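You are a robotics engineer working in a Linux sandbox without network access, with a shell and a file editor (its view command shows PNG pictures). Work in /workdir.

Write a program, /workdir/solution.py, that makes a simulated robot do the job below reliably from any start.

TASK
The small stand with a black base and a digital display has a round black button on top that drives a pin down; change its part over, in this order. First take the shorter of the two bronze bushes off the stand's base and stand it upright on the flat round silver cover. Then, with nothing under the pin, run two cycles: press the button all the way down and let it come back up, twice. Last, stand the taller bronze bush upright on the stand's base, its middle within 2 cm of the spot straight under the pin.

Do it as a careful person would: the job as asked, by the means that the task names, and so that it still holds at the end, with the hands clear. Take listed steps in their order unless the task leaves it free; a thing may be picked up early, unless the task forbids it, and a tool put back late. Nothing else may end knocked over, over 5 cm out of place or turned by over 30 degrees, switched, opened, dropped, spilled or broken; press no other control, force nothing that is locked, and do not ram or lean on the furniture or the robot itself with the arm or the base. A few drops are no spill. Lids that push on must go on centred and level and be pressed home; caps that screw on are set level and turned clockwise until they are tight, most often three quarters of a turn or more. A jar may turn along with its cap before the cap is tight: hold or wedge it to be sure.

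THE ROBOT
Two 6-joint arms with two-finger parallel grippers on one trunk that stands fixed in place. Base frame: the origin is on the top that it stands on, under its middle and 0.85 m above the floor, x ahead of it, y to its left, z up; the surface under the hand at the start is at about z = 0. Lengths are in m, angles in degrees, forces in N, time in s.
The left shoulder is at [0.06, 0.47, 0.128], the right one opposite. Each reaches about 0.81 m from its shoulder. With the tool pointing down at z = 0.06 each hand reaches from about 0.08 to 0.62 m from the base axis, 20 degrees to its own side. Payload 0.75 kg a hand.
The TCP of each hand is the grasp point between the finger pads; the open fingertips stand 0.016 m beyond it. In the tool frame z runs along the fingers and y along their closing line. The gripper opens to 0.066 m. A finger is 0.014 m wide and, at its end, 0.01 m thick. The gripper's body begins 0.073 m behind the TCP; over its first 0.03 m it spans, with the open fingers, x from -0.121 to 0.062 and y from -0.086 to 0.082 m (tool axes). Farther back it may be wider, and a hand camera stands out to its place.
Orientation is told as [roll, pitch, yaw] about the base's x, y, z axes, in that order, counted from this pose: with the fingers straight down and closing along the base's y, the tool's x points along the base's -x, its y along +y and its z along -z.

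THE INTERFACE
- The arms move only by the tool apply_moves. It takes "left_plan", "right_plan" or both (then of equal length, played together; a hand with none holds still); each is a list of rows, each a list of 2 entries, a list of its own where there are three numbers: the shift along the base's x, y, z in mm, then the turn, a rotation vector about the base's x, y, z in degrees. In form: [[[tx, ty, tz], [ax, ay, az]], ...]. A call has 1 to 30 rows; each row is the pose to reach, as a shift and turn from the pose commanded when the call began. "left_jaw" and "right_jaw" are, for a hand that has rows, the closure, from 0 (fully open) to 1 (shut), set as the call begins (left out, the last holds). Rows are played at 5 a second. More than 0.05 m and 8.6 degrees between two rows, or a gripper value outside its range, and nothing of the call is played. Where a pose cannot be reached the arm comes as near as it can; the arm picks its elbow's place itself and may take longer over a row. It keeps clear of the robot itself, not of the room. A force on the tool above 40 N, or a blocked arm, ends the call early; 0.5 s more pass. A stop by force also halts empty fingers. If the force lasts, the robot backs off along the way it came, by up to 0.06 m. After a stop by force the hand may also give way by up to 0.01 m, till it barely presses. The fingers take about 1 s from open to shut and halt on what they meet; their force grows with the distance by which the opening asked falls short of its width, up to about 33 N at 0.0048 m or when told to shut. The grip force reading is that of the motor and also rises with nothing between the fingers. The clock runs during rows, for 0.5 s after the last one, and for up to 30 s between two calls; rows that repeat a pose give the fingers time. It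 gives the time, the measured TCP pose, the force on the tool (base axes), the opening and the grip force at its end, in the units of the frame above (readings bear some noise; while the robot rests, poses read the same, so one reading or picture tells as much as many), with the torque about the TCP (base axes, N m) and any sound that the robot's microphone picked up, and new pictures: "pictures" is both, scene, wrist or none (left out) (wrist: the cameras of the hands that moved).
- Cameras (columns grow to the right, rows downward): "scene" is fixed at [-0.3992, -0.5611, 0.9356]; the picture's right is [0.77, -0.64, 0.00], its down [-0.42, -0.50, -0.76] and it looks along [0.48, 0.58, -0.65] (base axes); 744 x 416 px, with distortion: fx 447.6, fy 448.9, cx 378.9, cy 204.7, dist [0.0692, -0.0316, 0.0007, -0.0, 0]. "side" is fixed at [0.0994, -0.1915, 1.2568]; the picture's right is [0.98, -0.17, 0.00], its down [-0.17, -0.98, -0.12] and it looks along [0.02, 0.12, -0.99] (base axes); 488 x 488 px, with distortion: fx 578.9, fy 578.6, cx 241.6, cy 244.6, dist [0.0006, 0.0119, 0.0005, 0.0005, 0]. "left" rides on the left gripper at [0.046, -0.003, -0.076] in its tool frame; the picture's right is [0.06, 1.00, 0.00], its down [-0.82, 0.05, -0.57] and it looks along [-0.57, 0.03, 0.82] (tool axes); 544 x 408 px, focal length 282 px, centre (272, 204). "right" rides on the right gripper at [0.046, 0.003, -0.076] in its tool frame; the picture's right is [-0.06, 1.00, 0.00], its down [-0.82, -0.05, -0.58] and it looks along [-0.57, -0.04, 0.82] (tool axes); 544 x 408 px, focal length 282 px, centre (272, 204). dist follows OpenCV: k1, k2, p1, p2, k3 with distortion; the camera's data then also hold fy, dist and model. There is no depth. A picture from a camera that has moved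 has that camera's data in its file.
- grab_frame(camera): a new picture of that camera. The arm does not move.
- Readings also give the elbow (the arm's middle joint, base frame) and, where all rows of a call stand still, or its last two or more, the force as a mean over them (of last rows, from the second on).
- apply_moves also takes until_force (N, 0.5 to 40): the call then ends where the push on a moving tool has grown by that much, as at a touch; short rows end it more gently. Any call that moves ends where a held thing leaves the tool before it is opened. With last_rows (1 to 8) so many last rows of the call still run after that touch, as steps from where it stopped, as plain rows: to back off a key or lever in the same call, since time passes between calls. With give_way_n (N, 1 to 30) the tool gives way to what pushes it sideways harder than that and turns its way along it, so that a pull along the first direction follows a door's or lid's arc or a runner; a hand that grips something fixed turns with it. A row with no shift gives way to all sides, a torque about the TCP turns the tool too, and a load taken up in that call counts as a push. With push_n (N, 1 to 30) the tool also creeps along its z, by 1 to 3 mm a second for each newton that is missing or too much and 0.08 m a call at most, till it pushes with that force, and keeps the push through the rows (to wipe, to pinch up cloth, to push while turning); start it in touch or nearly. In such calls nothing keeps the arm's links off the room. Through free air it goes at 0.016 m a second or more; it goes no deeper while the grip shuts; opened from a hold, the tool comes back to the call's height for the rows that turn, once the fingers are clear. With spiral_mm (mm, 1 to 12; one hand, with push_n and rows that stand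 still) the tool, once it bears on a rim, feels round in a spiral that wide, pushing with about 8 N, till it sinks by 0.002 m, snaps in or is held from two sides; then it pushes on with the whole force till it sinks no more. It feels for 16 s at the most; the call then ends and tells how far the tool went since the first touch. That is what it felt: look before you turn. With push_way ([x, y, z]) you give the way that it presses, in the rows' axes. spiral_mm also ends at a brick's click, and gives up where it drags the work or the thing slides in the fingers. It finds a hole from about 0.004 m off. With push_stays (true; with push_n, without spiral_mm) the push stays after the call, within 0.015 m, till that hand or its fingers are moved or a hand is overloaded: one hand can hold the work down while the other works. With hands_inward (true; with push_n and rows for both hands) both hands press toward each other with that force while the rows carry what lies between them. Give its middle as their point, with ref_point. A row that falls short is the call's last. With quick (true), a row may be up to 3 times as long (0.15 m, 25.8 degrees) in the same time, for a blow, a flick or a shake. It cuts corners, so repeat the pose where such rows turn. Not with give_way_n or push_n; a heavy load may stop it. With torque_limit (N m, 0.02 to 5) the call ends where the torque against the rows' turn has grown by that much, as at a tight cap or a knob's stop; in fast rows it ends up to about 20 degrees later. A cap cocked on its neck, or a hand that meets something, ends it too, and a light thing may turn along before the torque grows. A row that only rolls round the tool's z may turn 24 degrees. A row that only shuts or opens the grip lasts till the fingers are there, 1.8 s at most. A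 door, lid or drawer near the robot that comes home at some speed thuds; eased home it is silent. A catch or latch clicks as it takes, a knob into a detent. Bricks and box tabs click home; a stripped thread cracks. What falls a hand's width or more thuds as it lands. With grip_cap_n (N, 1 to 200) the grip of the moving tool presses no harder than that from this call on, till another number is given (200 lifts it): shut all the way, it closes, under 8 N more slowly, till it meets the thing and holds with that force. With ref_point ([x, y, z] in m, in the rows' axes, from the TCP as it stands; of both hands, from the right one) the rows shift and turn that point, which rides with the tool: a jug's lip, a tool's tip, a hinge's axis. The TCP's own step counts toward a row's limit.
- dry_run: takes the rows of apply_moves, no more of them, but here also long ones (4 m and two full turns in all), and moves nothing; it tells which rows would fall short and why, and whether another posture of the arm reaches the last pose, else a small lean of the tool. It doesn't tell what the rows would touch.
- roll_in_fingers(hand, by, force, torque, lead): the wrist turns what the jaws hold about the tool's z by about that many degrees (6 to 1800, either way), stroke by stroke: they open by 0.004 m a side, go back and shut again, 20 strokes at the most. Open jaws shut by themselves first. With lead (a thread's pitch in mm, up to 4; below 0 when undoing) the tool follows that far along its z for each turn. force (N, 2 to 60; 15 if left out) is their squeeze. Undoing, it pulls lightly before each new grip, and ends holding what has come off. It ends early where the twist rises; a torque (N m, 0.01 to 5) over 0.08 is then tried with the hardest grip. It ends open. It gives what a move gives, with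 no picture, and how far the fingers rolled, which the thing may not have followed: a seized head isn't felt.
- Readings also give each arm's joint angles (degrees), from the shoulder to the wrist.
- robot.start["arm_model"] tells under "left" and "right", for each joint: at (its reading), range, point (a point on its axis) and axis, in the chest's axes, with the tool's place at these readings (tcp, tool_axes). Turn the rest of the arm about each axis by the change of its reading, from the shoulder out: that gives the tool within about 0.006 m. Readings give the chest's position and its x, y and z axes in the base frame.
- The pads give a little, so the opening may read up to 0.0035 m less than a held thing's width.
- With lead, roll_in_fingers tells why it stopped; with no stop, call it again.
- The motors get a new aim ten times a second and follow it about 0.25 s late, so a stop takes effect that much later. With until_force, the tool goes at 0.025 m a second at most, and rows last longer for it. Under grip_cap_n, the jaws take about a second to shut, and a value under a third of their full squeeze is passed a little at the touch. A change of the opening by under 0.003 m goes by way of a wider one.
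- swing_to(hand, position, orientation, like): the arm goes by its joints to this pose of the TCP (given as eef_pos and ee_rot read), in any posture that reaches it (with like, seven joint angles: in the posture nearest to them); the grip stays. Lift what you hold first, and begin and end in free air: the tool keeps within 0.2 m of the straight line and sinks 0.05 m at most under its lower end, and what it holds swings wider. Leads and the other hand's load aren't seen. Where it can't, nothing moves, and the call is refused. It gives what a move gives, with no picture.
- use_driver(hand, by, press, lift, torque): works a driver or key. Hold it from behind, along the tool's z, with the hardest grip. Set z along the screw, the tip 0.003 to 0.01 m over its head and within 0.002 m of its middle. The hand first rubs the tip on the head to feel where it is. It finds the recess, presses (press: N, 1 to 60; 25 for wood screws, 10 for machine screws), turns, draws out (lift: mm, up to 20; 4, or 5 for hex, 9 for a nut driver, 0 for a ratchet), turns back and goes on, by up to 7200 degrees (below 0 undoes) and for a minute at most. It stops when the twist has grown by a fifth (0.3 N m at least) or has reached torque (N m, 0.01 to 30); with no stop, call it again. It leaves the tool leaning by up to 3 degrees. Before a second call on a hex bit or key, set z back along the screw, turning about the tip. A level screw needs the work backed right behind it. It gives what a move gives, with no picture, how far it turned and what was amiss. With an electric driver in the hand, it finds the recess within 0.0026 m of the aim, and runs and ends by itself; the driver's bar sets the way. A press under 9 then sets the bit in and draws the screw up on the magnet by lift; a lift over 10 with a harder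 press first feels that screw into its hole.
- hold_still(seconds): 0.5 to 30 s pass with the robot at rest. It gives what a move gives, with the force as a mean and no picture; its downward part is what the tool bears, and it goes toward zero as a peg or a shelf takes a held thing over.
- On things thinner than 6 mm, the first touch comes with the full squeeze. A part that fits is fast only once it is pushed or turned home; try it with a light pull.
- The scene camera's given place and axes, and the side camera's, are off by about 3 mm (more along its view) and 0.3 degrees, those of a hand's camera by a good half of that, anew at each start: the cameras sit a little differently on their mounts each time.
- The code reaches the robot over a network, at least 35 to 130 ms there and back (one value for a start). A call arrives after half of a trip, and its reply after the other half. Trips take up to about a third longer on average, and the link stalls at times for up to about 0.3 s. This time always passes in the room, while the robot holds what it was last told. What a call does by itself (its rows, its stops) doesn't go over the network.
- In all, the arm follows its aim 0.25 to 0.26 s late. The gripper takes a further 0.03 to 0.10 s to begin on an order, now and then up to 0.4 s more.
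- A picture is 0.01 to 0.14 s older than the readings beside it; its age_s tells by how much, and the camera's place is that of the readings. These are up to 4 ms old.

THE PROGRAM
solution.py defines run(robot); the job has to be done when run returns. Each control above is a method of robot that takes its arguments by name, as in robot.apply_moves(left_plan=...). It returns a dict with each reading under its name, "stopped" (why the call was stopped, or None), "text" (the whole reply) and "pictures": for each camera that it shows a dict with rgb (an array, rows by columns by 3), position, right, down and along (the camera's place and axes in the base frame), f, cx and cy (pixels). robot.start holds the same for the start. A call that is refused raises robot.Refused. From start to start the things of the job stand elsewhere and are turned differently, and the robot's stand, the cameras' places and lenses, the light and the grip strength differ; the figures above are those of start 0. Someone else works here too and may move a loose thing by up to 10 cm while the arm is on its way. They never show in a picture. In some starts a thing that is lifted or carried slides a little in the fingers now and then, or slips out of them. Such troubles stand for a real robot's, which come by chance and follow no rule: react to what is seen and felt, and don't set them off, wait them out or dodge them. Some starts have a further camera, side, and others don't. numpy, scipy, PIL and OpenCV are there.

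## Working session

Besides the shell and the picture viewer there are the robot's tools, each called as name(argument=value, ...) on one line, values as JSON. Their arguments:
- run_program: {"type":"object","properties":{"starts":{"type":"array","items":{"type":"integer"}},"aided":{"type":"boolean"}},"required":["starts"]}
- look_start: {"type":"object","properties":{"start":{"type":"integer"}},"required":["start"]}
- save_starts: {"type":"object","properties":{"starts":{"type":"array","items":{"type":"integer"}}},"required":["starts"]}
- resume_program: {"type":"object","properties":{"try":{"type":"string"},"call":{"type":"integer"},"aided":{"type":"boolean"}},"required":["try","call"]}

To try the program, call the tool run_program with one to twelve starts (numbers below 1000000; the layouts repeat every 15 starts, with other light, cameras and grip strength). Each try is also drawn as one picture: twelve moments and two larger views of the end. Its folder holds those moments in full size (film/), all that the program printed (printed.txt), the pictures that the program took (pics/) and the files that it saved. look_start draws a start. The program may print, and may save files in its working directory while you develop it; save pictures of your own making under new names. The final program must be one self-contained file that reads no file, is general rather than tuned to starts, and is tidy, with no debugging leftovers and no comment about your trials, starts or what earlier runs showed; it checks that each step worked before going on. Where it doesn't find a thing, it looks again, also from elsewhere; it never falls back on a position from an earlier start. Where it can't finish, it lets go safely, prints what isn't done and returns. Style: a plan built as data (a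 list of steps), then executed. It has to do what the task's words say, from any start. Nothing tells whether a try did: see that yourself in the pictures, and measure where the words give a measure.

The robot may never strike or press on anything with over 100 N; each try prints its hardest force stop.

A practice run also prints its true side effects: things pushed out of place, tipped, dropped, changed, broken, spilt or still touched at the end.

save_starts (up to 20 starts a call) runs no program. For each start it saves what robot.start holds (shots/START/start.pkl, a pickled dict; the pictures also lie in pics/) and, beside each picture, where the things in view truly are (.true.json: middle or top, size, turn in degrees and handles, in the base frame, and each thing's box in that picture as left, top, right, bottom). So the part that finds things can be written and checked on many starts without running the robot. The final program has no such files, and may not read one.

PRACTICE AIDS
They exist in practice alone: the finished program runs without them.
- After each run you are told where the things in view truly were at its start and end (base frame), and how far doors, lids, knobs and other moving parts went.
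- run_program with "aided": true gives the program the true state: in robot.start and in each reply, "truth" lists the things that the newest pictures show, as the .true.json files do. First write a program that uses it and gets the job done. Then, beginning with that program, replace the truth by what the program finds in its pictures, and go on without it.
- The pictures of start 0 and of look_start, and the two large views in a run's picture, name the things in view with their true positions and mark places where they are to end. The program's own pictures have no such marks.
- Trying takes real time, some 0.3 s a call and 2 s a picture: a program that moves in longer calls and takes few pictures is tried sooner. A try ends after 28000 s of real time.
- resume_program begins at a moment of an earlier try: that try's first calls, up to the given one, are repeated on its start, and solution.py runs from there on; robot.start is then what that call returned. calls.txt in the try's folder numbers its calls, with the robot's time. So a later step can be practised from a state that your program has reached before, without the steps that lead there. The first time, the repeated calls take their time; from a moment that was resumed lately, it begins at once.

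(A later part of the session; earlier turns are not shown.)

run_program(starts=[0,1,2,6,9,12], aided=true)

```text
start 0: the program ran to its end; ended at 259 s after 145 calls; force stops 0; side effects: none; picture: runs/012_start0/film.png
truly, at the start (base frame, m): bronze bush middle [0.33, -0.074, 0.061], turned -90.0 degrees; bearing cover middle [0.035, -0.184, 0.006], turned 162.0 degrees; gauge plunger middle [0.333, -0.074, 0.203], slid to -0.0 (shut 0.0, open 0.07); bronze bush middle [0.069, 0.074, 0.025], turned 87.0 degrees; gauge table top [0.333, -0.074, 0.045], turned 180.0 degrees; metal ring middle [0.39, 0.325, 0.135], turned -100.0 degrees; metal ring middle [0.39, 0.65, 0.135], turned -86.0 degrees; twenty-eighth bench conveyor roller middle [0.39, 0.47, 0.044], turned to 0.0 degrees (shut 0.0, open 360.0); twenty-ninth bench conveyor roller middle [0.39, 0.424, 0.044], turned to -0.0 degrees (shut 0.0, open 360.0); twenty-seventh bench conveyor roller middle [0.39, 0.515, 0.044], turned to 0.0 degrees (shut 0.0, open 360.0); bench scale middle [0.372, -0.469, 0.03], turned -90.0 degrees; thirtieth bench conveyor roller middle [0.39, 0.378, 0.044], turned to -0.0 degrees (shut 0.0, open 360.0); twenty-sixth bench conveyor roller middle [0.39, 0.561, 0.044], turned to 0.0 degrees (shut 0.0, open 360.0); tare button middle [0.207, -0.544, 0.042], slid to -0.0 (shut 0.0, open 0.002); thirty-first bench conveyor roller middle [0.39, 0.332, 0.044], turned to -0.0 degrees (shut 0.0, open 360.0); twenty-fifth bench conveyor roller middle [0.39, 0.607, 0.044], turned to 0.0 degrees (shut 0.0, open 360.0)
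truly, at the end (base frame, m): bronze bush middle [0.038, -0.183, 0.028], turned -69.0 degrees; bearing cover middle [0.035, -0.184, 0.006], turned 162.0 degrees; gauge plunger middle [0.333, -0.074, 0.203], slid to -0.0 (shut 0.0, open 0.07); bronze bush middle [0.332, -0.076, 0.07], turned -104.0 degrees; gauge table top [0.333, -0.074, 0.045], turned 180.0 degrees; metal ring middle [0.39, 0.325, 0.135], turned -100.0 degrees; metal ring middle [0.39, 0.65, 0.135], turned -86.0 degrees; twenty-eighth bench conveyor roller middle [0.39, 0.47, 0.044], turned to 0.0 degrees (shut 0.0, open 360.0); twenty-ninth bench conveyor roller middle [0.39, 0.424, 0.044], turned to -0.0 degrees (shut 0.0, open 360.0); twenty-seventh bench conveyor roller middle [0.39, 0.515, 0.044], turned to 0.0 degrees (shut 0.0, open 360.0); tare button middle [0.207, -0.544, 0.042], slid to -0.0 (shut 0.0, open 0.002); thirtieth bench conveyor roller middle [0.39, 0.378, 0.044], turned to -0.0 degrees (shut 0.0, open 360.0); twenty-sixth bench conveyor roller middle [0.39, 0.561, 0.044], turned to 0.0 degrees (shut 0.0, open 360.0); bench scale middle [0.372, -0.469, 0.03], turned -90.0 degrees; thirty-first bench conveyor roller middle [0.39, 0.332, 0.044], turned to -0.0 degrees (shut 0.0, open 360.0); twenty-fifth bench conveyor roller middle [0.39, 0.607, 0.044], turned to 0.0 degrees (shut 0.0, open 360.0)
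truly, parts that move: gauge plunger slides from 0 (shut) to 70 (open) mm: -0 at the start, -0 to 70 on the way, -0 at the end; twenty-eighth bench conveyor roller turns from 0 (shut) to 360 (open) degrees: 0 at the start, 0 to 0 on the way, 0 at the end; twenty-ninth bench conveyor roller turns from 0 (shut) to 360 (open) degrees: -0 at the start, -0 to -0 on the way, -0 at the end; twenty-seventh bench conveyor roller turns from 0 (shut) to 360 (open) degrees: 0 at the start, 0 to 0 on the way, 0 at the end; thirtieth bench conveyor roller turns from 0 (shut) to 360 (open) degrees: -0 at the start, -0 to -0 on the way, -0 at the end; twenty-sixth bench conveyor roller turns from 0 (shut) to 360 (open) degrees: 0 at the start, 0 to 0 on the way, 0 at the end; tare button slides from 0 (shut) to 2 (open) mm: -0 at the start, -0 to -0 on the way, -0 at the end; thirty-first bench conveyor roller turns from 0 (shut) to 360 (open) degrees: -0 at the start, -0 to -0 on the way, -0 at the end
Done: stand the shorter bush on the cover
Done: run the first cycle
Done: run the second cycle
Done: stand the taller bush under the pin
Done: clear the hands and check both bushes

start 1: the program ran to its end; ended at 230 s after 145 calls; force stops 0; side effects: none; picture: runs/012_start1/film.png
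truly, at the start (base frame, m): bronze bush middle [0.33, -0.284, 0.061], turned -90.0 degrees; bearing cover middle [0.152, -0.283, 0.006], turned -146.0 degrees; gauge plunger middle [0.333, -0.284, 0.203], slid to -0.0 (shut 0.0, open 0.07); bronze bush middle [0.135, -0.099, 0.025], turned -42.0 degrees; gauge table top [0.333, -0.284, 0.045], turned 180.0 degrees; metal ring middle [0.39, 0.55, 0.135], turned -86.0 degrees; twenty-sixth bench conveyor roller middle [0.39, 0.461, 0.044], turned to 0.0 degrees (shut 0.0, open 360.0); twenty-fifth bench conveyor roller middle [0.39, 0.507, 0.044], turned to 0.0 degrees (shut 0.0, open 360.0); twenty-seventh bench conveyor roller middle [0.39, 0.415, 0.044], turned to 0.0 degrees (shut 0.0, open 360.0); twenty-fourth bench conveyor roller middle [0.39, 0.553, 0.044], turned to 0.0 degrees (shut 0.0, open 360.0); twenty-eighth bench conveyor roller middle [0.39, 0.37, 0.044], turned to 0.0 degrees (shut 0.0, open 360.0); metal ring middle [0.39, 0.225, 0.135], turned -100.0 degrees; twenty-third bench conveyor roller middle [0.39, 0.598, 0.044], turned to 0.0 degrees (shut 0.0, open 360.0); twenty-ninth bench conveyor roller middle [0.39, 0.324, 0.044], turned to -0.0 degrees (shut 0.0, open 360.0); height gauge middle [0.38, -0.284, 0.143], turned -90.0 degrees; twenty-second bench conveyor roller middle [0.39, 0.644, 0.044], turned to 0.0 degrees (shut 0.0, open 360.0)
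truly, at the end (base frame, m): bronze bush middle [0.153, -0.28, 0.028], turned -94.0 degrees; bearing cover middle [0.152, -0.283, 0.006], turned -146.0 degrees; gauge plunger middle [0.333, -0.284, 0.203], slid to -0.0 (shut 0.0, open 0.07); bronze bush middle [0.333, -0.285, 0.07], turned -95.0 degrees; gauge table top [0.333, -0.284, 0.045], turned 180.0 degrees; metal ring middle [0.39, 0.55, 0.135], turned -86.0 degrees; twenty-sixth bench conveyor roller middle [0.39, 0.461, 0.044], turned to 0.0 degrees (shut 0.0, open 360.0); twenty-fifth bench conveyor roller middle [0.39, 0.507, 0.044], turned to 0.0 degrees (shut 0.0, open 360.0); twenty-seventh bench conveyor roller middle [0.39, 0.415, 0.044], turned to 0.0 degrees (shut 0.0, open 360.0); twenty-fourth bench conveyor roller middle [0.39, 0.553, 0.044], turned to 0.0 degrees (shut 0.0, open 360.0); twenty-eighth bench conveyor roller middle [0.39, 0.37, 0.044], turned to 0.0 degrees (shut 0.0, open 360.0); metal ring middle [0.39, 0.225, 0.135], turned -100.0 degrees; twenty-third bench conveyor roller middle [0.39, 0.598, 0.044], turned to 0.0 degrees (shut 0.0, open 360.0); twenty-ninth bench conveyor roller middle [0.39, 0.324, 0.044], turned to -0.0 degrees (shut 0.0, open 360.0); twenty-second bench conveyor roller middle [0.39, 0.644, 0.044], turned to 0.0 degrees (shut 0.0, open 360.0); thirtieth bench conveyor roller middle [0.39, 0.278, 0.044], turned to -0.0 degrees (shut 0.0, open 360.0)
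truly, parts that move: gauge plunger slides from 0 (shut) to 70 (open) mm: -0 at the start, -0 to 70 on the way, -0 at the end; twenty-sixth bench conveyor roller turns from 0 (shut) to 360 (open) degrees: 0 at the start, 0 to 0 on the way, 0 at the end; twenty-fifth bench conveyor roller turns from 0 (shut) to 360 (open) degrees: 0 at the start, 0 to 0 on the way, 0 at the end; twenty-seventh bench conveyor roller turns from 0 (shut) to 360 (open) degrees: 0 at the start, 0 to 0 on the way, 0 at the end; twenty-fourth bench conveyor roller turns from 0 (shut) to 360 (open) degrees: 0 at the start, 0 to 0 on the way, 0 at the end; twenty-eighth bench conveyor roller turns from 0 (shut) to 360 (open) degrees: 0 at the start, 0 to 0 on the way, 0 at the end; twenty-third bench conveyor roller turns from 0 (shut) to 360 (open) degrees: 0 at the start, 0 to 0 on the way, 0 at the end; twenty-ninth bench conveyor roller turns from 0 (shut) to 360 (open) degrees: -0 at the start, -0 to -0 on the way, -0 at the end
Done: stand the shorter bush on the cover
Done: run the first cycle
Done: run the second cycle
Trouble: the right hand was stopped in row 1 (right hand): the held thing left the tool; the commanded pose is now the measured one
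Trouble: the right hand was stopped in row 11 (right hand): the held thing left the tool; the commanded pose is now the measured one
Done: stand the taller bush under the pin
Done: clear the hands and check both bushes

start 2: the program ran to its end; ended at 300 s after 197 calls; force stops 1, the hardest at 40 N; side effects: none; picture: runs/012_start2/film.png
truly, at the start (base frame, m): bronze bush middle [0.368, -0.14, 0.061], turned -90.0 degrees; bearing cover middle [0.093, -0.244, 0.006], turned 179.0 degrees; gauge plunger middle [0.371, -0.14, 0.203], slid to -0.0 (shut 0.0, open 0.07); bronze bush middle [0.173, -0.089, 0.025], turned 82.0 degrees; gauge table top [0.371, -0.14, 0.045], turned 180.0 degrees; metal ring middle [0.39, 0.325, 0.135], turned -100.0 degrees; metal ring middle [0.39, 0.65, 0.135], turned -86.0 degrees; twenty-eighth bench conveyor roller middle [0.39, 0.47, 0.044], turned to 0.0 degrees (shut 0.0, open 360.0); twenty-ninth bench conveyor roller middle [0.39, 0.424, 0.044], turned to -0.0 degrees (shut 0.0, open 360.0); twenty-seventh bench conveyor roller middle [0.39, 0.515, 0.044], turned to 0.0 degrees (shut 0.0, open 360.0); thirtieth bench conveyor roller middle [0.39, 0.378, 0.044], turned to -0.0 degrees (shut 0.0, open 360.0); twenty-sixth bench conveyor roller middle [0.39, 0.561, 0.044], turned to 0.0 degrees (shut 0.0, open 360.0); bench scale middle [0.41, -0.535, 0.03], turned -90.0 degrees; tare button middle [0.245, -0.61, 0.042], slid to -0.0 (shut 0.0, open 0.002); thirty-first bench conveyor roller middle [0.39, 0.332, 0.044], turned to -0.0 degrees (shut 0.0, open 360.0); twenty-fifth bench conveyor roller middle [0.39, 0.607, 0.044], turned to 0.0 degrees (shut 0.0, open 360.0)
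truly, at the end (base frame, m): bronze bush middle [0.083, -0.266, 0.028], turned -178.0 degrees; bearing cover middle [0.093, -0.244, 0.006], turned 179.0 degrees; gauge plunger middle [0.371, -0.14, 0.203], slid to -0.0 (shut 0.0, open 0.07); bronze bush middle [0.374, -0.138, 0.07], turned 50.0 degrees; gauge table top [0.371, -0.14, 0.045], turned 180.0 degrees; metal ring middle [0.39, 0.325, 0.135], turned -100.0 degrees; metal ring middle [0.39, 0.65, 0.135], turned -86.0 degrees; twenty-eighth bench conveyor roller middle [0.39, 0.47, 0.044], turned to 0.0 degrees (shut 0.0, open 360.0); twenty-ninth bench conveyor roller middle [0.39, 0.424, 0.044], turned to -0.0 degrees (shut 0.0, open 360.0); twenty-seventh bench conveyor roller middle [0.39, 0.515, 0.044], turned to 0.0 degrees (shut 0.0, open 360.0); thirtieth bench conveyor roller middle [0.39, 0.378, 0.044], turned to -0.0 degrees (shut 0.0, open 360.0); twenty-sixth bench conveyor roller middle [0.39, 0.561, 0.044], turned to 0.0 degrees (shut 0.0, open 360.0); thirty-first bench conveyor roller middle [0.39, 0.332, 0.044], turned to -0.0 degrees (shut 0.0, open 360.0); twenty-fifth bench conveyor roller middle [0.39, 0.607, 0.044], turned to 0.0 degrees (shut 0.0, open 360.0); thirty-second bench conveyor roller middle [0.39, 0.287, 0.044], turned to -0.0 degrees (shut 0.0, open 360.0); twenty-fourth bench conveyor roller middle [0.39, 0.653, 0.044], turned to 0.0 degrees (shut 0.0, open 360.0)
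truly, parts that move: gauge plunger slides from 0 (shut) to 70 (open) mm: -0 at the start, -0 to 70 on the way, -0 at the end; twenty-eighth bench conveyor roller turns from 0 (shut) to 360 (open) degrees: 0 at the start, 0 to 0 on the way, 0 at the end; twenty-ninth bench conveyor roller turns from 0 (shut) to 360 (open) degrees: -0 at the start, -0 to -0 on the way, -0 at the end; twenty-seventh bench conveyor roller turns from 0 (shut) to 360 (open) degrees: 0 at the start, 0 to 0 on the way, 0 at the end; thirtieth bench conveyor roller turns from 0 (shut) to 360 (open) degrees: -0 at the start, -0 to -0 on the way, -0 at the end; twenty-sixth bench conveyor roller turns from 0 (shut) to 360 (open) degrees: 0 at the start, 0 to 0 on the way, 0 at the end; tare button slides from 0 (shut) to 2 (open) mm: -0 at the start, -0 to -0 on the way, -0 at the end; thirty-first bench conveyor roller turns from 0 (shut) to 360 (open) degrees: -0 at the start, -0 to -0 on the way, -0 at the end
Trouble: the shorter bush lies otherwise than planned
the shorter bush slid in the fingers; gripping it anew
Trouble: the right hand was stopped in row 2 (right hand): the force on the tool passed its limit at 40 N (the readings are from after the stop); the commanded pose is now the measured one
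Trouble: the cover is not where it was
Trouble: the cover is not where it was
Trouble: the cover is not where it was
Done: stand the shorter bush on the cover
Done: run the first cycle
Done: run the second cycle
Done: stand the taller bush under the pin
Done: clear the hands and check both bushes

start 6: the program ran to its end; ended at 248 s after 115 calls; force stops 0; side effects: none; picture: runs/012_start6/film.png
truly, at the start (base frame, m): bronze bush middle [0.33, 0.073, 0.061], turned -90.0 degrees; bearing cover middle [0.151, 0.032, 0.006], turned -12.0 degrees; gauge plunger middle [0.333, 0.073, 0.203], slid to -0.0 (shut 0.0, open 0.07); bronze bush middle [0.054, 0.165, 0.025], turned -176.0 degrees; gauge table top [0.333, 0.073, 0.045], turned 180.0 degrees; metal ring middle [0.39, 0.425, 0.135], turned -100.0 degrees; thirtieth bench conveyor roller middle [0.39, 0.478, 0.044], turned to -0.0 degrees (shut 0.0, open 360.0); thirty-first bench conveyor roller middle [0.39, 0.432, 0.044], turned to -0.0 degrees (shut 0.0, open 360.0); twenty-ninth bench conveyor roller middle [0.39, 0.524, 0.044], turned to -0.0 degrees (shut 0.0, open 360.0); thirty-second bench conveyor roller middle [0.39, 0.387, 0.044], turned to -0.0 degrees (shut 0.0, open 360.0); tare button middle [0.207, -0.397, 0.042], slid to -0.0 (shut 0.0, open 0.002); twenty-eighth bench conveyor roller middle [0.39, 0.57, 0.044], turned to 0.0 degrees (shut 0.0, open 360.0); thirty-third bench conveyor roller middle [0.39, 0.341, 0.044], turned to -0.0 degrees (shut 0.0, open 360.0); twenty-seventh bench conveyor roller middle [0.39, 0.615, 0.044], turned to 0.0 degrees (shut 0.0, open 360.0); bench scale middle [0.372, -0.322, 0.03], turned -90.0 degrees; metal ring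 middle [0.39, 0.75, 0.135], turned -86.0 degrees
truly, at the end (base frame, m): bronze bush middle [0.14, 0.054, 0.028], turned 39.0 degrees; bearing cover middle [0.151, 0.032, 0.006], turned -12.0 degrees; gauge plunger middle [0.333, 0.073, 0.203], slid to -0.0 (shut 0.0, open 0.07); bronze bush middle [0.337, 0.066, 0.07], turned -147.0 degrees; gauge table top [0.333, 0.073, 0.045], turned -180.0 degrees; metal ring middle [0.39, 0.425, 0.135], turned -100.0 degrees; tare button middle [0.207, -0.397, 0.042], slid to -0.0 (shut 0.0, open 0.002); thirtieth bench conveyor roller middle [0.39, 0.478, 0.044], turned to -0.0 degrees (shut 0.0, open 360.0); thirty-first bench conveyor roller middle [0.39, 0.432, 0.044], turned to -0.0 degrees (shut 0.0, open 360.0); twenty-ninth bench conveyor roller middle [0.39, 0.524, 0.044], turned to -0.0 degrees (shut 0.0, open 360.0); metal ring middle [0.39, 0.75, 0.135], turned -86.0 degrees; thirty-second bench conveyor roller middle [0.39, 0.387, 0.044], turned to -0.0 degrees (shut 0.0, open 360.0); twenty-eighth bench conveyor roller middle [0.39, 0.57, 0.044], turned to 0.0 degrees (shut 0.0, open 360.0); thirty-third bench conveyor roller middle [0.39, 0.341, 0.044], turned to -0.0 degrees (shut 0.0, open 360.0); twenty-seventh bench conveyor roller middle [0.39, 0.615, 0.044], turned to 0.0 degrees (shut 0.0, open 360.0)
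truly, parts that move: gauge plunger slides from 0 (shut) to 70 (open) mm: -0 at the start, -0 to 70 on the way, -0 at the end; thirtieth bench conveyor roller turns from 0 (shut) to 360 (open) degrees: -0 at the start, -0 to -0 on the way, -0 at the end; thirty-first bench conveyor roller turns from 0 (shut) to 360 (open) degrees: -0 at the start, -0 to -0 on the way, -0 at the end; twenty-ninth bench conveyor roller turns from 0 (shut) to 360 (open) degrees: -0 at the start, -0 to -0 on the way, -0 at the end; thirty-second bench conveyor roller turns from 0 (shut) to 360 (open) degrees: -0 at the start, -0 to -0 on the way, -0 at the end; tare button slides from 0 (shut) to 2 (open) mm: -0 at the start, -0 to -0 on the way, -0 at the end; twenty-eighth bench conveyor roller turns from 0 (shut) to 360 (open) degrees: 0 at the start, 0 to 0 on the way, 0 at the end; thirty-third bench conveyor roller turns from 0 (shut) to 360 (open) degrees: -0 at the start, -0 to -0 on the way, -0 at the end
Done: stand the shorter bush on the cover
Done: run the first cycle
Done: run the second cycle
Done: stand the taller bush under the pin
Done: clear the hands and check both bushes

start 9: the program ran to its end; ended at 339 s after 177 calls; force stops 2, the hardest at 40 N; side effects: none; picture: runs/012_start9/film.png
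truly, at the start (base frame, m): bronze bush middle [0.33, -0.17, 0.061], turned -90.0 degrees; bearing cover middle [0.088, -0.186, 0.006], turned 175.0 degrees; gauge plunger middle [0.333, -0.17, 0.203], slid to -0.0 (shut 0.0, open 0.07); bronze bush middle [0.127, -0.069, 0.025], turned -48.0 degrees; gauge table top [0.333, -0.17, 0.045], turned 180.0 degrees; metal ring middle [0.39, 0.55, 0.135], turned -86.0 degrees; twenty-sixth bench conveyor roller middle [0.39, 0.461, 0.044], turned to 0.0 degrees (shut 0.0, open 360.0); twenty-fifth bench conveyor roller middle [0.39, 0.507, 0.044], turned to 0.0 degrees (shut 0.0, open 360.0); twenty-seventh bench conveyor roller middle [0.39, 0.415, 0.044], turned to 0.0 degrees (shut 0.0, open 360.0); twenty-fourth bench conveyor roller middle [0.39, 0.553, 0.044], turned to 0.0 degrees (shut 0.0, open 360.0); twenty-eighth bench conveyor roller middle [0.39, 0.37, 0.044], turned to 0.0 degrees (shut 0.0, open 360.0); metal ring middle [0.39, 0.225, 0.135], turned -100.0 degrees; bench scale middle [0.372, -0.565, 0.03], turned -90.0 degrees; twenty-third bench conveyor roller middle [0.39, 0.598, 0.044], turned to 0.0 degrees (shut 0.0, open 360.0); twenty-ninth bench conveyor roller middle [0.39, 0.324, 0.044], turned to -0.0 degrees (shut 0.0, open 360.0); tare button middle [0.207, -0.64, 0.042], slid to -0.0 (shut 0.0, open 0.002)
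truly, at the end (base frame, m): bronze bush middle [0.091, -0.186, 0.028], turned -80.0 degrees; bearing cover middle [0.088, -0.186, 0.006], turned 175.0 degrees; gauge plunger middle [0.333, -0.17, 0.203], slid to -0.0 (shut 0.0, open 0.07); bronze bush middle [0.342, -0.176, 0.07], turned -39.0 degrees; gauge table top [0.333, -0.17, 0.045], turned 180.0 degrees; metal ring middle [0.39, 0.55, 0.135], turned -86.0 degrees; metal ring middle [0.39, 0.225, 0.135], turned -100.0 degrees; twenty-fifth bench conveyor roller middle [0.39, 0.507, 0.044], turned to 0.0 degrees (shut 0.0, open 360.0); twenty-seventh bench conveyor roller middle [0.39, 0.415, 0.044], turned to 0.0 degrees (shut 0.0, open 360.0); twenty-eighth bench conveyor roller middle [0.39, 0.37, 0.044], turned to 0.0 degrees (shut 0.0, open 360.0); twenty-third bench conveyor roller middle [0.39, 0.598, 0.044], turned to 0.0 degrees (shut 0.0, open 360.0); bench scale middle [0.372, -0.565, 0.03], turned -90.0 degrees; tare button middle [0.207, -0.64, 0.042], slid to -0.0 (shut 0.0, open 0.002); twenty-ninth bench conveyor roller middle [0.39, 0.324, 0.044], turned to -0.0 degrees (shut 0.0, open 360.0)
truly, parts that move: gauge plunger slides from 0 (shut) to 70 (open) mm: -0 at the start, -0 to 70 on the way, -0 at the end; twenty-sixth bench conveyor roller turns from 0 (shut) to 360 (open) degrees: 0 at the start, 0 to 0 on the way, 0 at the end; twenty-fifth bench conveyor roller turns from 0 (shut) to 360 (open) degrees: 0 at the start, 0 to 0 on the way, 0 at the end; twenty-seventh bench conveyor roller turns from 0 (shut) to 360 (open) degrees: 0 at the start, 0 to 0 on the way, 0 at the end; twenty-fourth bench conveyor roller turns from 0 (shut) to 360 (open) degrees: 0 at the start, 0 to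 0 on the way, 0 at the end; twenty-eighth bench conveyor roller turns from 0 (shut) to 360 (open) degrees: 0 at the start, 0 to 0 on the way, 0 at the end; twenty-third bench conveyor roller turns from 0 (shut) to 360 (open) degrees: 0 at the start, 0 to 0 on the way, 0 at the end; twenty-ninth bench conveyor roller turns from 0 (shut) to 360 (open) degrees: -0 at the start, -0 to -0 on the way, -0 at the end
Done: stand the shorter bush on the cover
Done: run the first cycle
Done: run the second cycle
Trouble: the left hand was stopped in row 8 (left hand): the force on the tool passed its limit at 40 N (the readings are from after the stop); the commanded pose is now the measured one
Trouble: the left hand was stopped in row 6 (left hand): the force on the tool passed its limit at 40 N (the readings are from after the stop); the commanded pose is now the measured one
Trouble: there is no way to set the taller bush down
Done: stand the taller bush under the pin
Done: clear the hands and check both bushes

start 12: the program ran to its end; ended at 200 s after 114 calls; force stops 0; side effects: none; picture: runs/012_start12/film.png
truly, at the start (base frame, m): bronze bush middle [0.33, -0.125, 0.061], turned -90.0 degrees; bearing cover middle [0.065, -0.165, 0.006], turned -133.0 degrees; gauge plunger middle [0.333, -0.125, 0.203], slid to -0.0 (shut 0.0, open 0.07); bronze bush middle [0.098, 0.049, 0.025], turned 141.0 degrees; gauge table top [0.333, -0.125, 0.045], turned 180.0 degrees; metal ring middle [0.39, 0.425, 0.135], turned -100.0 degrees; thirtieth bench conveyor roller middle [0.39, 0.478, 0.044], turned to -0.0 degrees (shut 0.0, open 360.0); thirty-first bench conveyor roller middle [0.39, 0.432, 0.044], turned to -0.0 degrees (shut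 0.0, open 360.0); twenty-ninth bench conveyor roller middle [0.39, 0.524, 0.044], turned to -0.0 degrees (shut 0.0, open 360.0); bench scale middle [0.372, -0.52, 0.03], turned -90.0 degrees; thirty-second bench conveyor roller middle [0.39, 0.387, 0.044], turned to -0.0 degrees (shut 0.0, open 360.0); twenty-eighth bench conveyor roller middle [0.39, 0.57, 0.044], turned to 0.0 degrees (shut 0.0, open 360.0); thirty-third bench conveyor roller middle [0.39, 0.341, 0.044], turned to -0.0 degrees (shut 0.0, open 360.0); tare button middle [0.207, -0.595, 0.042], slid to -0.0 (shut 0.0, open 0.002); twenty-seventh bench conveyor roller middle [0.39, 0.615, 0.044], turned to 0.0 degrees (shut 0.0, open 360.0); thirty-fourth bench conveyor roller middle [0.39, 0.295, 0.044], turned to 0.0 degrees (shut 0.0, open 360.0)
truly, at the end (base frame, m): bronze bush middle [0.064, -0.164, 0.028], turned -79.0 degrees; bearing cover middle [0.065, -0.165, 0.006], turned -133.0 degrees; gauge plunger middle [0.333, -0.125, 0.203], slid to -0.0 (shut 0.0, open 0.07); bronze bush middle [0.329, -0.127, 0.07], turned -159.0 degrees; gauge table top [0.333, -0.125, 0.045], turned 180.0 degrees; metal ring middle [0.39, 0.425, 0.135], turned -100.0 degrees; thirtieth bench conveyor roller middle [0.39, 0.478, 0.044], turned to -0.0 degrees (shut 0.0, open 360.0); thirty-first bench conveyor roller middle [0.39, 0.432, 0.044], turned to -0.0 degrees (shut 0.0, open 360.0); twenty-ninth bench conveyor roller middle [0.39, 0.524, 0.044], turned to -0.0 degrees (shut 0.0, open 360.0); tare button middle [0.207, -0.595, 0.042], slid to -0.0 (shut 0.0, open 0.002); metal ring middle [0.39, 0.75, 0.135], turned -86.0 degrees; thirty-second bench conveyor roller middle [0.39, 0.387, 0.044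], turned to -0.0 degrees (shut 0.0, open 360.0); bench scale middle [0.372, -0.52, 0.03], turned -90.0 degrees; twenty-eighth bench conveyor roller middle [0.39, 0.57, 0.044], turned to 0.0 degrees (shut 0.0, open 360.0); thirty-third bench conveyor roller middle [0.39, 0.341, 0.044], turned to -0.0 degrees (shut 0.0, open 360.0)
truly, parts that move: gauge plunger slides from 0 (shut) to 70 (open) mm: -0 at the start, -0 to 70 on the way, -0 at the end; thirtieth bench conveyor roller turns from 0 (shut) to 360 (open) degrees: -0 at the start, -0 to -0 on the way, -0 at the end; thirty-first bench conveyor roller turns from 0 (shut) to 360 (open) degrees: -0 at the start, -0 to -0 on the way, -0 at the end; twenty-ninth bench conveyor roller turns from 0 (shut) to 360 (open) degrees: -0 at the start, -0 to -0 on the way, -0 at the end; thirty-second bench conveyor roller turns from 0 (shut) to 360 (open) degrees: -0 at the start, -0 to -0 on the way, -0 at the end; twenty-eighth bench conveyor roller turns from 0 (shut) to 360 (open) degrees: 0 at the start, 0 to 0 on the way, 0 at the end; thirty-third bench conveyor roller turns from 0 (shut) to 360 (open) degrees: -0 at the start, -0 to -0 on the way, -0 at the end; tare button slides from 0 (shut) to 2 (open) mm: -0 at the start, -0 to -0 on the way, -0 at the end
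Done: stand the shorter bush on the cover
Done: run the first cycle
Done: run the second cycle
Done: stand the taller bush under the pin
Done: clear the hands and check both bushes
```

```bash
cd /workdir; python3 dev/sum.py 012_start2 e;  python3 dev/sum.py 012_start9 e; python3 dev/sum.py 012_start1 e | head -12 | tail -6
```

```text
012_start2 
  PICK short right h. l63. [3:st.88 sh.90(-5,-2,0)] [4:sh.82(-4,3,0)] 
  RECOVER <run_path>.Trouble: the shorter bush lies otherwise than planned 
  PICK short right h8. l55. [7:st.30 sh.70(-27,6,0)] [8:sh.83(-25,8,0)] [9:sh.84(-23,8,0)] [10:sh.81(-23,9,-1)] SLID9.3 lowe2.4 [11:sh.81(-24,5,0)] [12:sh.74(-24,4,-0)] 
  PUT None h-3. l55. [15:sh.81(-6,-5,9)] [16:sh.79(-6,-4,12)] [17:sh.68(-4,-4,10)] 
  RECOVER <run_path>.Trouble: the right hand was stopped in row 2 (right hand): the force on 
  PUT cover h. l55. [20:sh.72(-0,-1,8) st.68 co.75(3,2,0)] [21:sh.79(1,3,2) co.45(2,4,0)] 
  RECOVER <run_path>.Trouble: the cover is not where it was NOGO NOGO NOGO NOGO NOGO NOGO NOGO NOGO 
  PUT cover h. l55. [24:sh.80(0,3,-0) st.66 co.60(0,11,0)] [25:sh.75(3,15,0) co.40(3,13,0)] 
  RECOVER <run_path>.Trouble: the cover is not where it was NOGO NOGO NOGO NOGO NOGO NOGO NOGO NOGO NOGO NOGO NOGO NOGO 
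  PUT cover h. l55. [28:sh.80(2,14,-1) st.72 co.66(6,11,0)] [29:sh.76(5,15,-0) co.49(107,-125,0)] 
  RECOVER <run_path>.Trouble: the cover is not where it was NOGO NOGO NOGO NOGO NOGO NOGO NOGO NOGO NOGO NOGO NOGO NOGO 
  PUT cover h. l55. [32:sh.82(6,16,-0) co.69(9,12,0)] [33:sh.77(7,13,1)] SLID4.9 [33:co.50(9,11,0)] [34:sh.73(8,11,0)] lowe.1 [35:st.72 sh.92(-0,1,0) co.69(-3,-1,0)] [38:st.88] disp9.00 
  PRESS h. l5. lowe2.0 [39:st.86] disp.98 [42:st.88] disp1.00 
  PRESS h. l5. lowe-.6 [43:st.88] disp.99 
  PICK tall right h3. l63. [46:st.78 ta.89(-3,5,0)] [47:ta.90(-6,9,0)] [48:ta.87(-6,10,0)] [49:ta.76(-6,10,-0)] 
  PUT stand h. l63. [52:ta.84(-2,5,2) st.87] [53:ta.81(-5,-2,0) st.83] [54:ta.84(-5,-1,-2)] lowe-.9 [55:st.87 ta.90(-6,-2,0)]
012_start9 
  PICK short right h. l63. [3:st.85 sh.87(-2,-2,0)] [4:sh.78(-2,-3,0)] [5:sh.85(0,-4,0)] [6:sh.80(-0,-3,0)] 
  PUT cover h1. l63. [9:sh.86(-1,-1,0) st.73 co.60(-3,0,0)] [10:sh.87(-8,3,-0) co.51(-3,4,0)] [11:sh.88(-3,5,0)] lowe.2 [12:st.65 sh.77(1,7,0) co.53(5,5,0)] [15:st.88] disp9.00 
  PRESS h1. l5. lowe.6 [16:st.85] disp.99 [19:st.85] disp.98 
  PRESS h. l5. lowe-.2 [20:st.84] disp.99 
  PICK tall right h4. l45. [23:ta.90(-2,2,0)] [24:ta.86(-1,1,0)] [25:ta.79(0,4,0)] [26:ta.72(-2,4,-0)] NOGO NOGO NOGO NOGO NOGO NOGO NOGO NOGO NOGO NOGO NOGO NOGO NOGO NOGO NOGO NOGO 
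  PUT None h7. l45. [29:ta.85(-6,4,1)] [30:ta.82(-6,3,1)] [31:ta.72(-8,4,0)] lowe.8 [32:ta.94(-11,3,0)] 
  PICK tall left h-1. l63. [35:st.62 ta.85(-12,-10,0)] [36:ta.86(-10,-7,0)] [37:ta.81(-12,-3,0)] [38:ta.90(-13,-3,-0)] 
  PUT stand h-3. l63. [41:ta.87(-13,2,-2) st.65] [42:ta.88(-6,10,-8) st.63] 
  RECOVER <run_path>.Trouble: the left hand was stopped in row 8 (left hand): the force on t 
  RECOVER <run_path>.Trouble: there is no way to set the taller bush down 
  PUT stand h-3. l63. [47:ta.85(-8,4,-14) st.88] [48:ta.87(-2,-1,-2) st.85] [49:ta.86(-1,-1,-2)] lowe1.6 [50:st.85 ta.90(-5,0,0)]
  RECOVER <run_path>.Trouble: the right hand was stopped in row 1 (right hand): the held thi 
  PICK tall right h2. l63. [31:st.71 ta.90(2,-1,0)] [32:ta.86(2,0,0)] [33:ta.84(-1,1,0)] [34:ta.89(-1,1,-0)] SLID3.3 
  RECOVER <run_path>.Trouble: the right hand was stopped in row 11 (right hand): the held th 
  PICK tall right h3. l63. [37:st.25 ta.86(-0,-0,0)] [38:ta.88(-1,2,0)] [39:ta.85(-0,1,0)] [40:ta.89(-0,0,0)] 
  PUT stand h. l63. [43:ta.87(0,-3,-0) st.88] [44:ta.88(-1,-1,0) st.90] [45:ta.89(-1,0,-1)] lowe-1.0 [46:st.91 ta.89(1,-0,0)]
012_start12 
```

```bash
cd /workdir; awk '/^PUT stand/{f=1} f' runs/012_start9/log.txt | grep -v " F sc" | head -42 | cut -c1-150; python3 dev/ov.py 012_start9 4 0.75 35 38 41 42 47 48 49 50; cp /tmp/m.png /tmp/m9.png
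```

```text
PUT stand [  0.331  -0.172   0.076 -30.     63.   ]
LOOK ('stand',) {'arrived': True}
pic 41 left t=-1.0
   fit tall   W sc 0.87 seen 0.66 at [ 0.235 -0.115  0.096] d [ 0.  -0.6 -0.1] tilt 3 ERR [-13.    1.6  -1.9]
   hold [ 5.9 -0.6  2.7] slid 0.6 tilt 0.4
   fit stand  W sc 0.65 seen 0.56 at [ 0.331 -0.172  0.   ] d [0. 0. 0.] tilt 0 corr [ 2.5 10.2  4.4 -2.9  2.3  0.3] ERR [-1.6 -1.6  0. ]
   fit stand  W sc 0.65 seen 0.59 at [ 0.331 -0.172  0.   ] d [0. 0. 0.] tilt 0 corr [ 1.8  0.2  0.  -0.  -0.5  0. ] ERR [-1.6 -1.6  0. ]
   error [ 7.  10.4 -4.8  1.2 -0.3  7. ]
 go l [  0.284  -0.144   0.093 -30.     63.   ] miss [1.  0.2 0.1] F [-4.0, 22.3, -0.2] t=251.8
LOOK ('stand',) {'arrived': False}
pic 42 left t=-1.0
   fit tall   W sc 0.88 seen 0.68 at [ 0.285 -0.144  0.087] d [ 0.2  0.4 -0.4] tilt 2 ERR [-6.1 10.4 -8.3]
   hold [ 6.2 -0.1  2.8] slid 0.6 tilt 0.2
   fit stand  W sc 0.61 seen 0.55 at [ 0.331 -0.172  0.   ] d [0. 0. 0.] tilt 0 corr [ 3.5 -6.5  2.3 -0.4 -1.5 -0.4] ERR [-1.6 -1.6  0. ]
   fit stand  W sc 0.63 seen 0.55 at [ 0.331 -0.172  0.   ] d [0. 0. 0.] tilt 0 corr [ 1.2  0.2 -0.2  0.1 -0.3  0.1] ERR [-1.6 -1.6  0. ]
   error [12.4  4.6 -2.8  1.  -2.1  6.7]
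RECOVER <run_path>.Trouble: the left hand was stopped in row 8 (left hand): the force on the tool passed its limit at 40 N (the readings are from afte
SURVEY
pic 43 scene t=-1.0
pic 44 side t=-1.0
   places {'stand': array([ 0.331, -0.172,  0.   ]), 'cover': array([ 0.086, -0.185,  0.   ]), 'short': array([ 0.09 , -0.188,  0.028])} lost set()
RECOVER <run_path>.Trouble: there is no way to set the taller bush down
 go l [  0.247  -0.144   0.138 -32.057  60.481] miss [  1.5   0.7 -19.2] F [3.2, -25.6, -7.2] t=292.6
SURVEY
pic 45 scene t=-1.0
pic 46 side t=-1.0
   places {'stand': array([ 0.331, -0.172,  0.   ]), 'cover': array([ 0.086, -0.185,  0.   ]), 'short': array([ 0.09 , -0.188,  0.028])} lost set()
 may_go True
 go l [  0.236  -0.117   0.109 -30.     63.   ] miss [1.1 0.3 2. ] F [3.2, -23.1, -7.4] t=303.3
PUT stand [  0.331  -0.172   0.076 -30.     63.   ]
LOOK ('stand',) {'arrived': True}
pic 47 left t=-1.0
   fit tall   W sc 0.85 seen 0.65 at [ 0.238 -0.116  0.103] d [ 0.6 -0.2 -0.7] tilt 7 ERR [ -8.1   3.5 -13.7]
   hold [6.6 0.  3.7] slid 0.9 tilt 0.1
   fit stand  W sc 0.79 seen 0.56 at [ 0.331 -0.172  0.   ] d [0. 0. 0.] tilt 0 corr [-12.6  -2.1   1.5  -1.4   1.9  -3.7] ERR [-1.6 -1.6  0. ]
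   fit stand  W sc 0.88 seen 0.54 at [ 0.331 -0.172  0.   ] d [0. 0. 0.] tilt 0 corr [-1.9  0.9 -0.2  0.2  0.7  0.4] ERR [-1.6 -1.6  0. ]
   error [-1.9  1.9 -2.  -0.3  0.5  3.4]
 go l [  0.284  -0.144   0.095 -30.     63.   ] miss [0.4 0.6 5.5] F [-3.3, 20.3, 0.7] t=308.1
 go l [  0.284  -0.144   0.095 -30.     63.   ] miss [ 0.5 -0.8  2.3] F [-3.6, 18.2, 0.0] t=309.1
LOOK ('stand',) {'arrived': False}
pic 48 left t=-1.0
   fit tall   W sc 0.87 seen 0.65 at [ 0.285 -0.145  0.089] d [ 0.3 -0.4  0. ] tilt 7 ERR [-2.4 -1.3 -1.7]
```

View /tmp/m9.png

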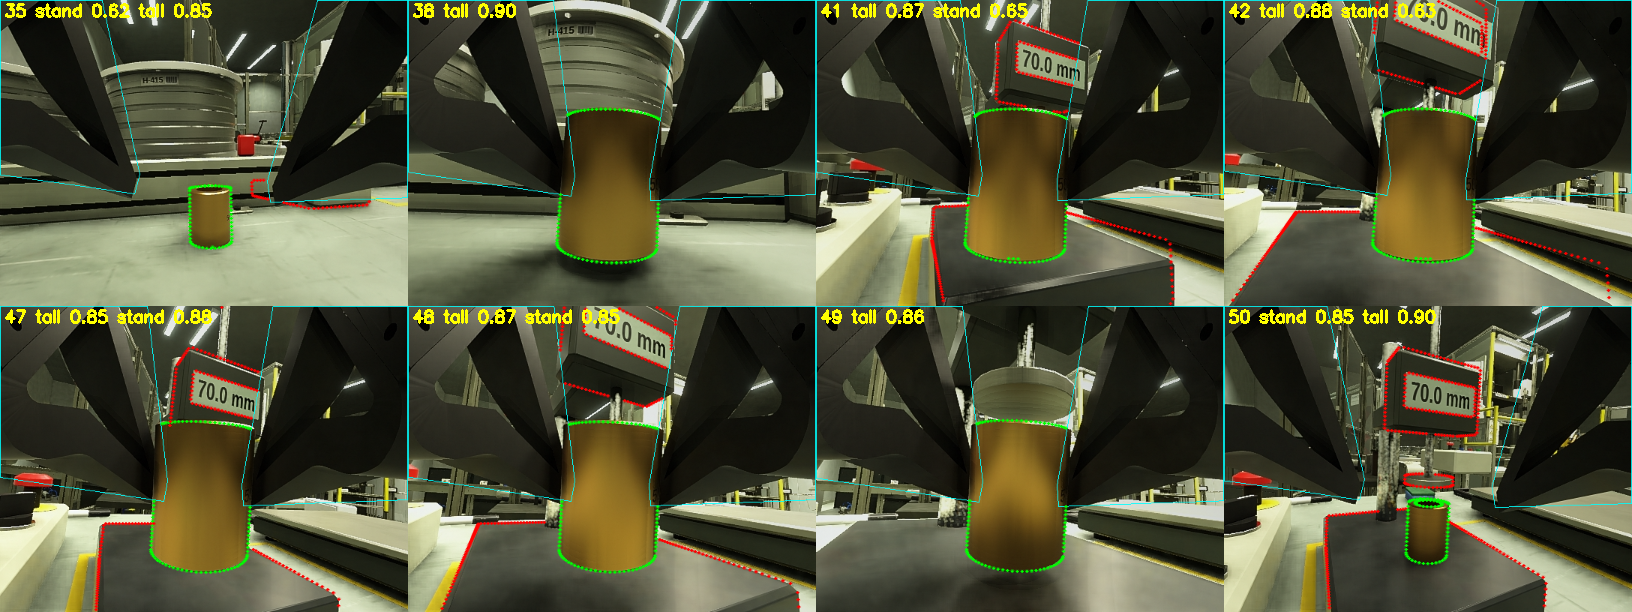

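```bash
cd /workdir; awk '/^PICK short/{n++} n==2' runs/012_start2/log.txt | grep -v " F sc\|^pic\|^LOOK\|SURVEY" | awk '!/fit/ || $5>0.6' | head -48 | cut -c1-140; python3 dev/ov.py 012_start2 4 0.75 3 4 7 8 15 17 20 21 24 25 29 35
```

```text
PICK short right [ 0.415 -0.179  0.066 80.    55.   ]
   fit short  W sc 0.70 seen 1.00 at [ 0.392 -0.175  0.061] d [-22.8   3.9   0. ] tilt 0 corr [-11.6  -3.7  -6.4   3.1  -4.1   2.6] ERR [-27
   error [-5.6 -3.9  0.9  1.7 -0.2  9.6]
 go r [ 0.384 -0.224  0.1   80.    55.   ] miss [-0.4 -0.2  0.1] F [2.8, -1.6, 4.9] t=54.0
   fit short  W sc 0.83 seen 1.00 at [ 0.394 -0.174  0.061] d [2.1 1.9 0. ] tilt 0 corr [ 2.3  1.4 -0.1  0.7  0.  -1.2] ERR [-24.8   8.4   0
   error [-3.6 -2.1  0.8  2.4 -0.   8.4]
 go r [ 0.394 -0.174  0.066 80.    55.   ] miss [0.3 0.  0.4] F [-9.4, -6.3, 3.5] t=56.8
   fit short  W sc 0.84 seen 1.00 at [ 0.396 -0.174  0.061] d [ 1.4 -0.6  0. ] tilt 0 corr [ 1.   0.1  0.3  1.4 -0.4 -0.5] ERR [-23.4   7.8 
   error [-2.6 -1.8  1.1  3.9 -0.3  7.9]
 grip r 1 -> 0.0389
 go r [ 0.396 -0.174  0.077 80.    55.   ] miss [ 0.6 -1.5 -2.9] F [0.1, 1.3, -9.9] t=61.1
   fit short  W sc 0.81 seen 0.72 at [ 0.397 -0.176  0.06 ] d [ 0.6 -0.4 -9.2] tilt 2 ERR [-23.3   8.9  -1.1]
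   hold [11.8 -0.8  7.9] slid 9.3 tilt 0.6
 go r [ 0.395 -0.174  0.079 80.    55.   ] miss [-0.8  1.2 -2.1] F [5.9, 2.4, -11.1] t=62.3
 go r [ 0.395 -0.174  0.076 80.    55.   ] miss [-1.2  2.9  1.4] F [-6.3, -3.0, 0.7] t=63.3
 lower -> 2.4
 grip r 0 -> 0.0662
   fit short  W sc 0.81 seen 1.00 at [ 0.397 -0.173  0.061] d [1. 1. 0.] tilt 0 corr [ 0.5 -0.5 -2.3  0.3  0.6 -0.5] ERR [-24.3   4.8   0. ]
   error [-2.  -2.1 -1.2  4.2  0.3  7.5]
 go r [ 0.397 -0.173  0.066 80.    55.   ] miss [1.2 0.7 2.6] F [-7.8, -3.9, 4.5] t=67.8
 go r [ 0.397 -0.173  0.066 80.    55.   ] miss [-0.8 -0.7 -1.1] F [2.2, -0.4, 5.8] t=68.8
 grip r 1 -> 0.0394
 go r [ 0.397 -0.173  0.077 80.    55.   ] miss [ 0.2 -0.6 -3.6] F [-0.2, 1.3, -11.6] t=72.8
   fit short  W sc 0.74 seen 0.63 at [ 0.397 -0.173  0.071] d [0.5 1.1 2.3] tilt 1 ERR [-23.7   4.2  -0.3]
   hold [ 1.5 -0.3  2.5] slid 2.6 tilt 0.7
 go r [ 0.379 -0.273  0.104 80.    55.   ] miss [-2.   0.3 -0.9] F [13.0, 2.9, -9.0] t=75.9
   places {'stand': array([ 0.366, -0.141,  0.   ]), 'cover': array([ 0.089, -0.244,  0.   ]), 'tall': array([ 0.17 , -0.089,  0.025])} lost
 may_go True
 go r [  0.152  -0.189   0.057 -30.     55.   ] miss [-0.7  1.4  3.7] F [2.3, -11.0, 1.3] t=92.9
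PUT None [  0.24   -0.24    0.021 -30.     55.   ]
   fit short  W sc 0.81 seen 0.66 at [ 0.152 -0.189  0.057] d [-0.2 -0.8 -0.6] tilt 2 ERR [-5.5 -4.8  9.4]
   hold [ 1.9 -1.   2.9] slid 1.0 tilt 0.6
   fit stand  W sc 0.61 seen 0.11 at [ 0.366 -0.141  0.   ] d [0. 0. 0.] tilt 0 corr [10.2  2.9 -3.2 -1.6  2.8 -2.9] ERR [-4.7 -1.1  0. ]
   error [-2.  -2.1 -1.2  4.2  0.3  7.5]
 go r [  0.196  -0.213   0.039 -30.     55.   ] miss [ 1.9 -1.3 -1.3] F [-1.8, 11.5, -8.9] t=95.8
 go r [  0.196  -0.213   0.039 -30.     55.   ] miss [-1.2  0.2 -0.5] F [0.3, 9.8, -9.9] t=96.8
   fit short  W sc 0.79 seen 0.63 at [ 0.195 -0.214  0.037] d [-0.1  0.   0.9] tilt 2 ERR [-6.1 -4.5 11.5]
   hold [ 1.2 -1.1  2.3] slid 0.9 tilt 0.4
   error [-2.  -2.1 -1.2  4.2  0.3  7.5]
 go r [  0.239  -0.238   0.027 -30.     55.   ] miss [1.5 2.3 4.5] F [-1.1, 10.1, -3.3] t=99.2
 go r [  0.239  -0.238   0.027 -30.     55.   ] miss [1.1 1.8 2.3] F [1.6, 3.4, 11.1] t=100.2
 go r [  0.239  -0.238   0.027 -30.     55.   ] miss [1.1 1.8 2.3] F [3.5, 5.0, 17.7] t=101.2
   fit short  W sc 0.68 seen 0.63 at [ 0.243 -0.239  0.027] d [ 1.7 -0.9 -0.6] tilt 3 ERR [-4.2 -4.1  9.7]
   hold [ 0.6 -1.1  4.2] slid 2.0 tilt 0.5
   error [-2.  -2.1 -1.2  4.2  0.3  7.5]
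 go r [  0.238  -0.238   0.023 -30.     55.   ] miss [2.2 0.5 5.1] F [3.3, -13.0, 28.1] t=102.4
 go r [  0.238  -0.238   0.02  -30.     55.   ] miss [2.2 0.5 8. ] F [-0.6, -13.4, 34.0] t=103.4
RECOVER <run_path>.Trouble: the right hand was stopped in row 2 (right hand): the force on the tool passed its limit at 40 N (the readings a
```

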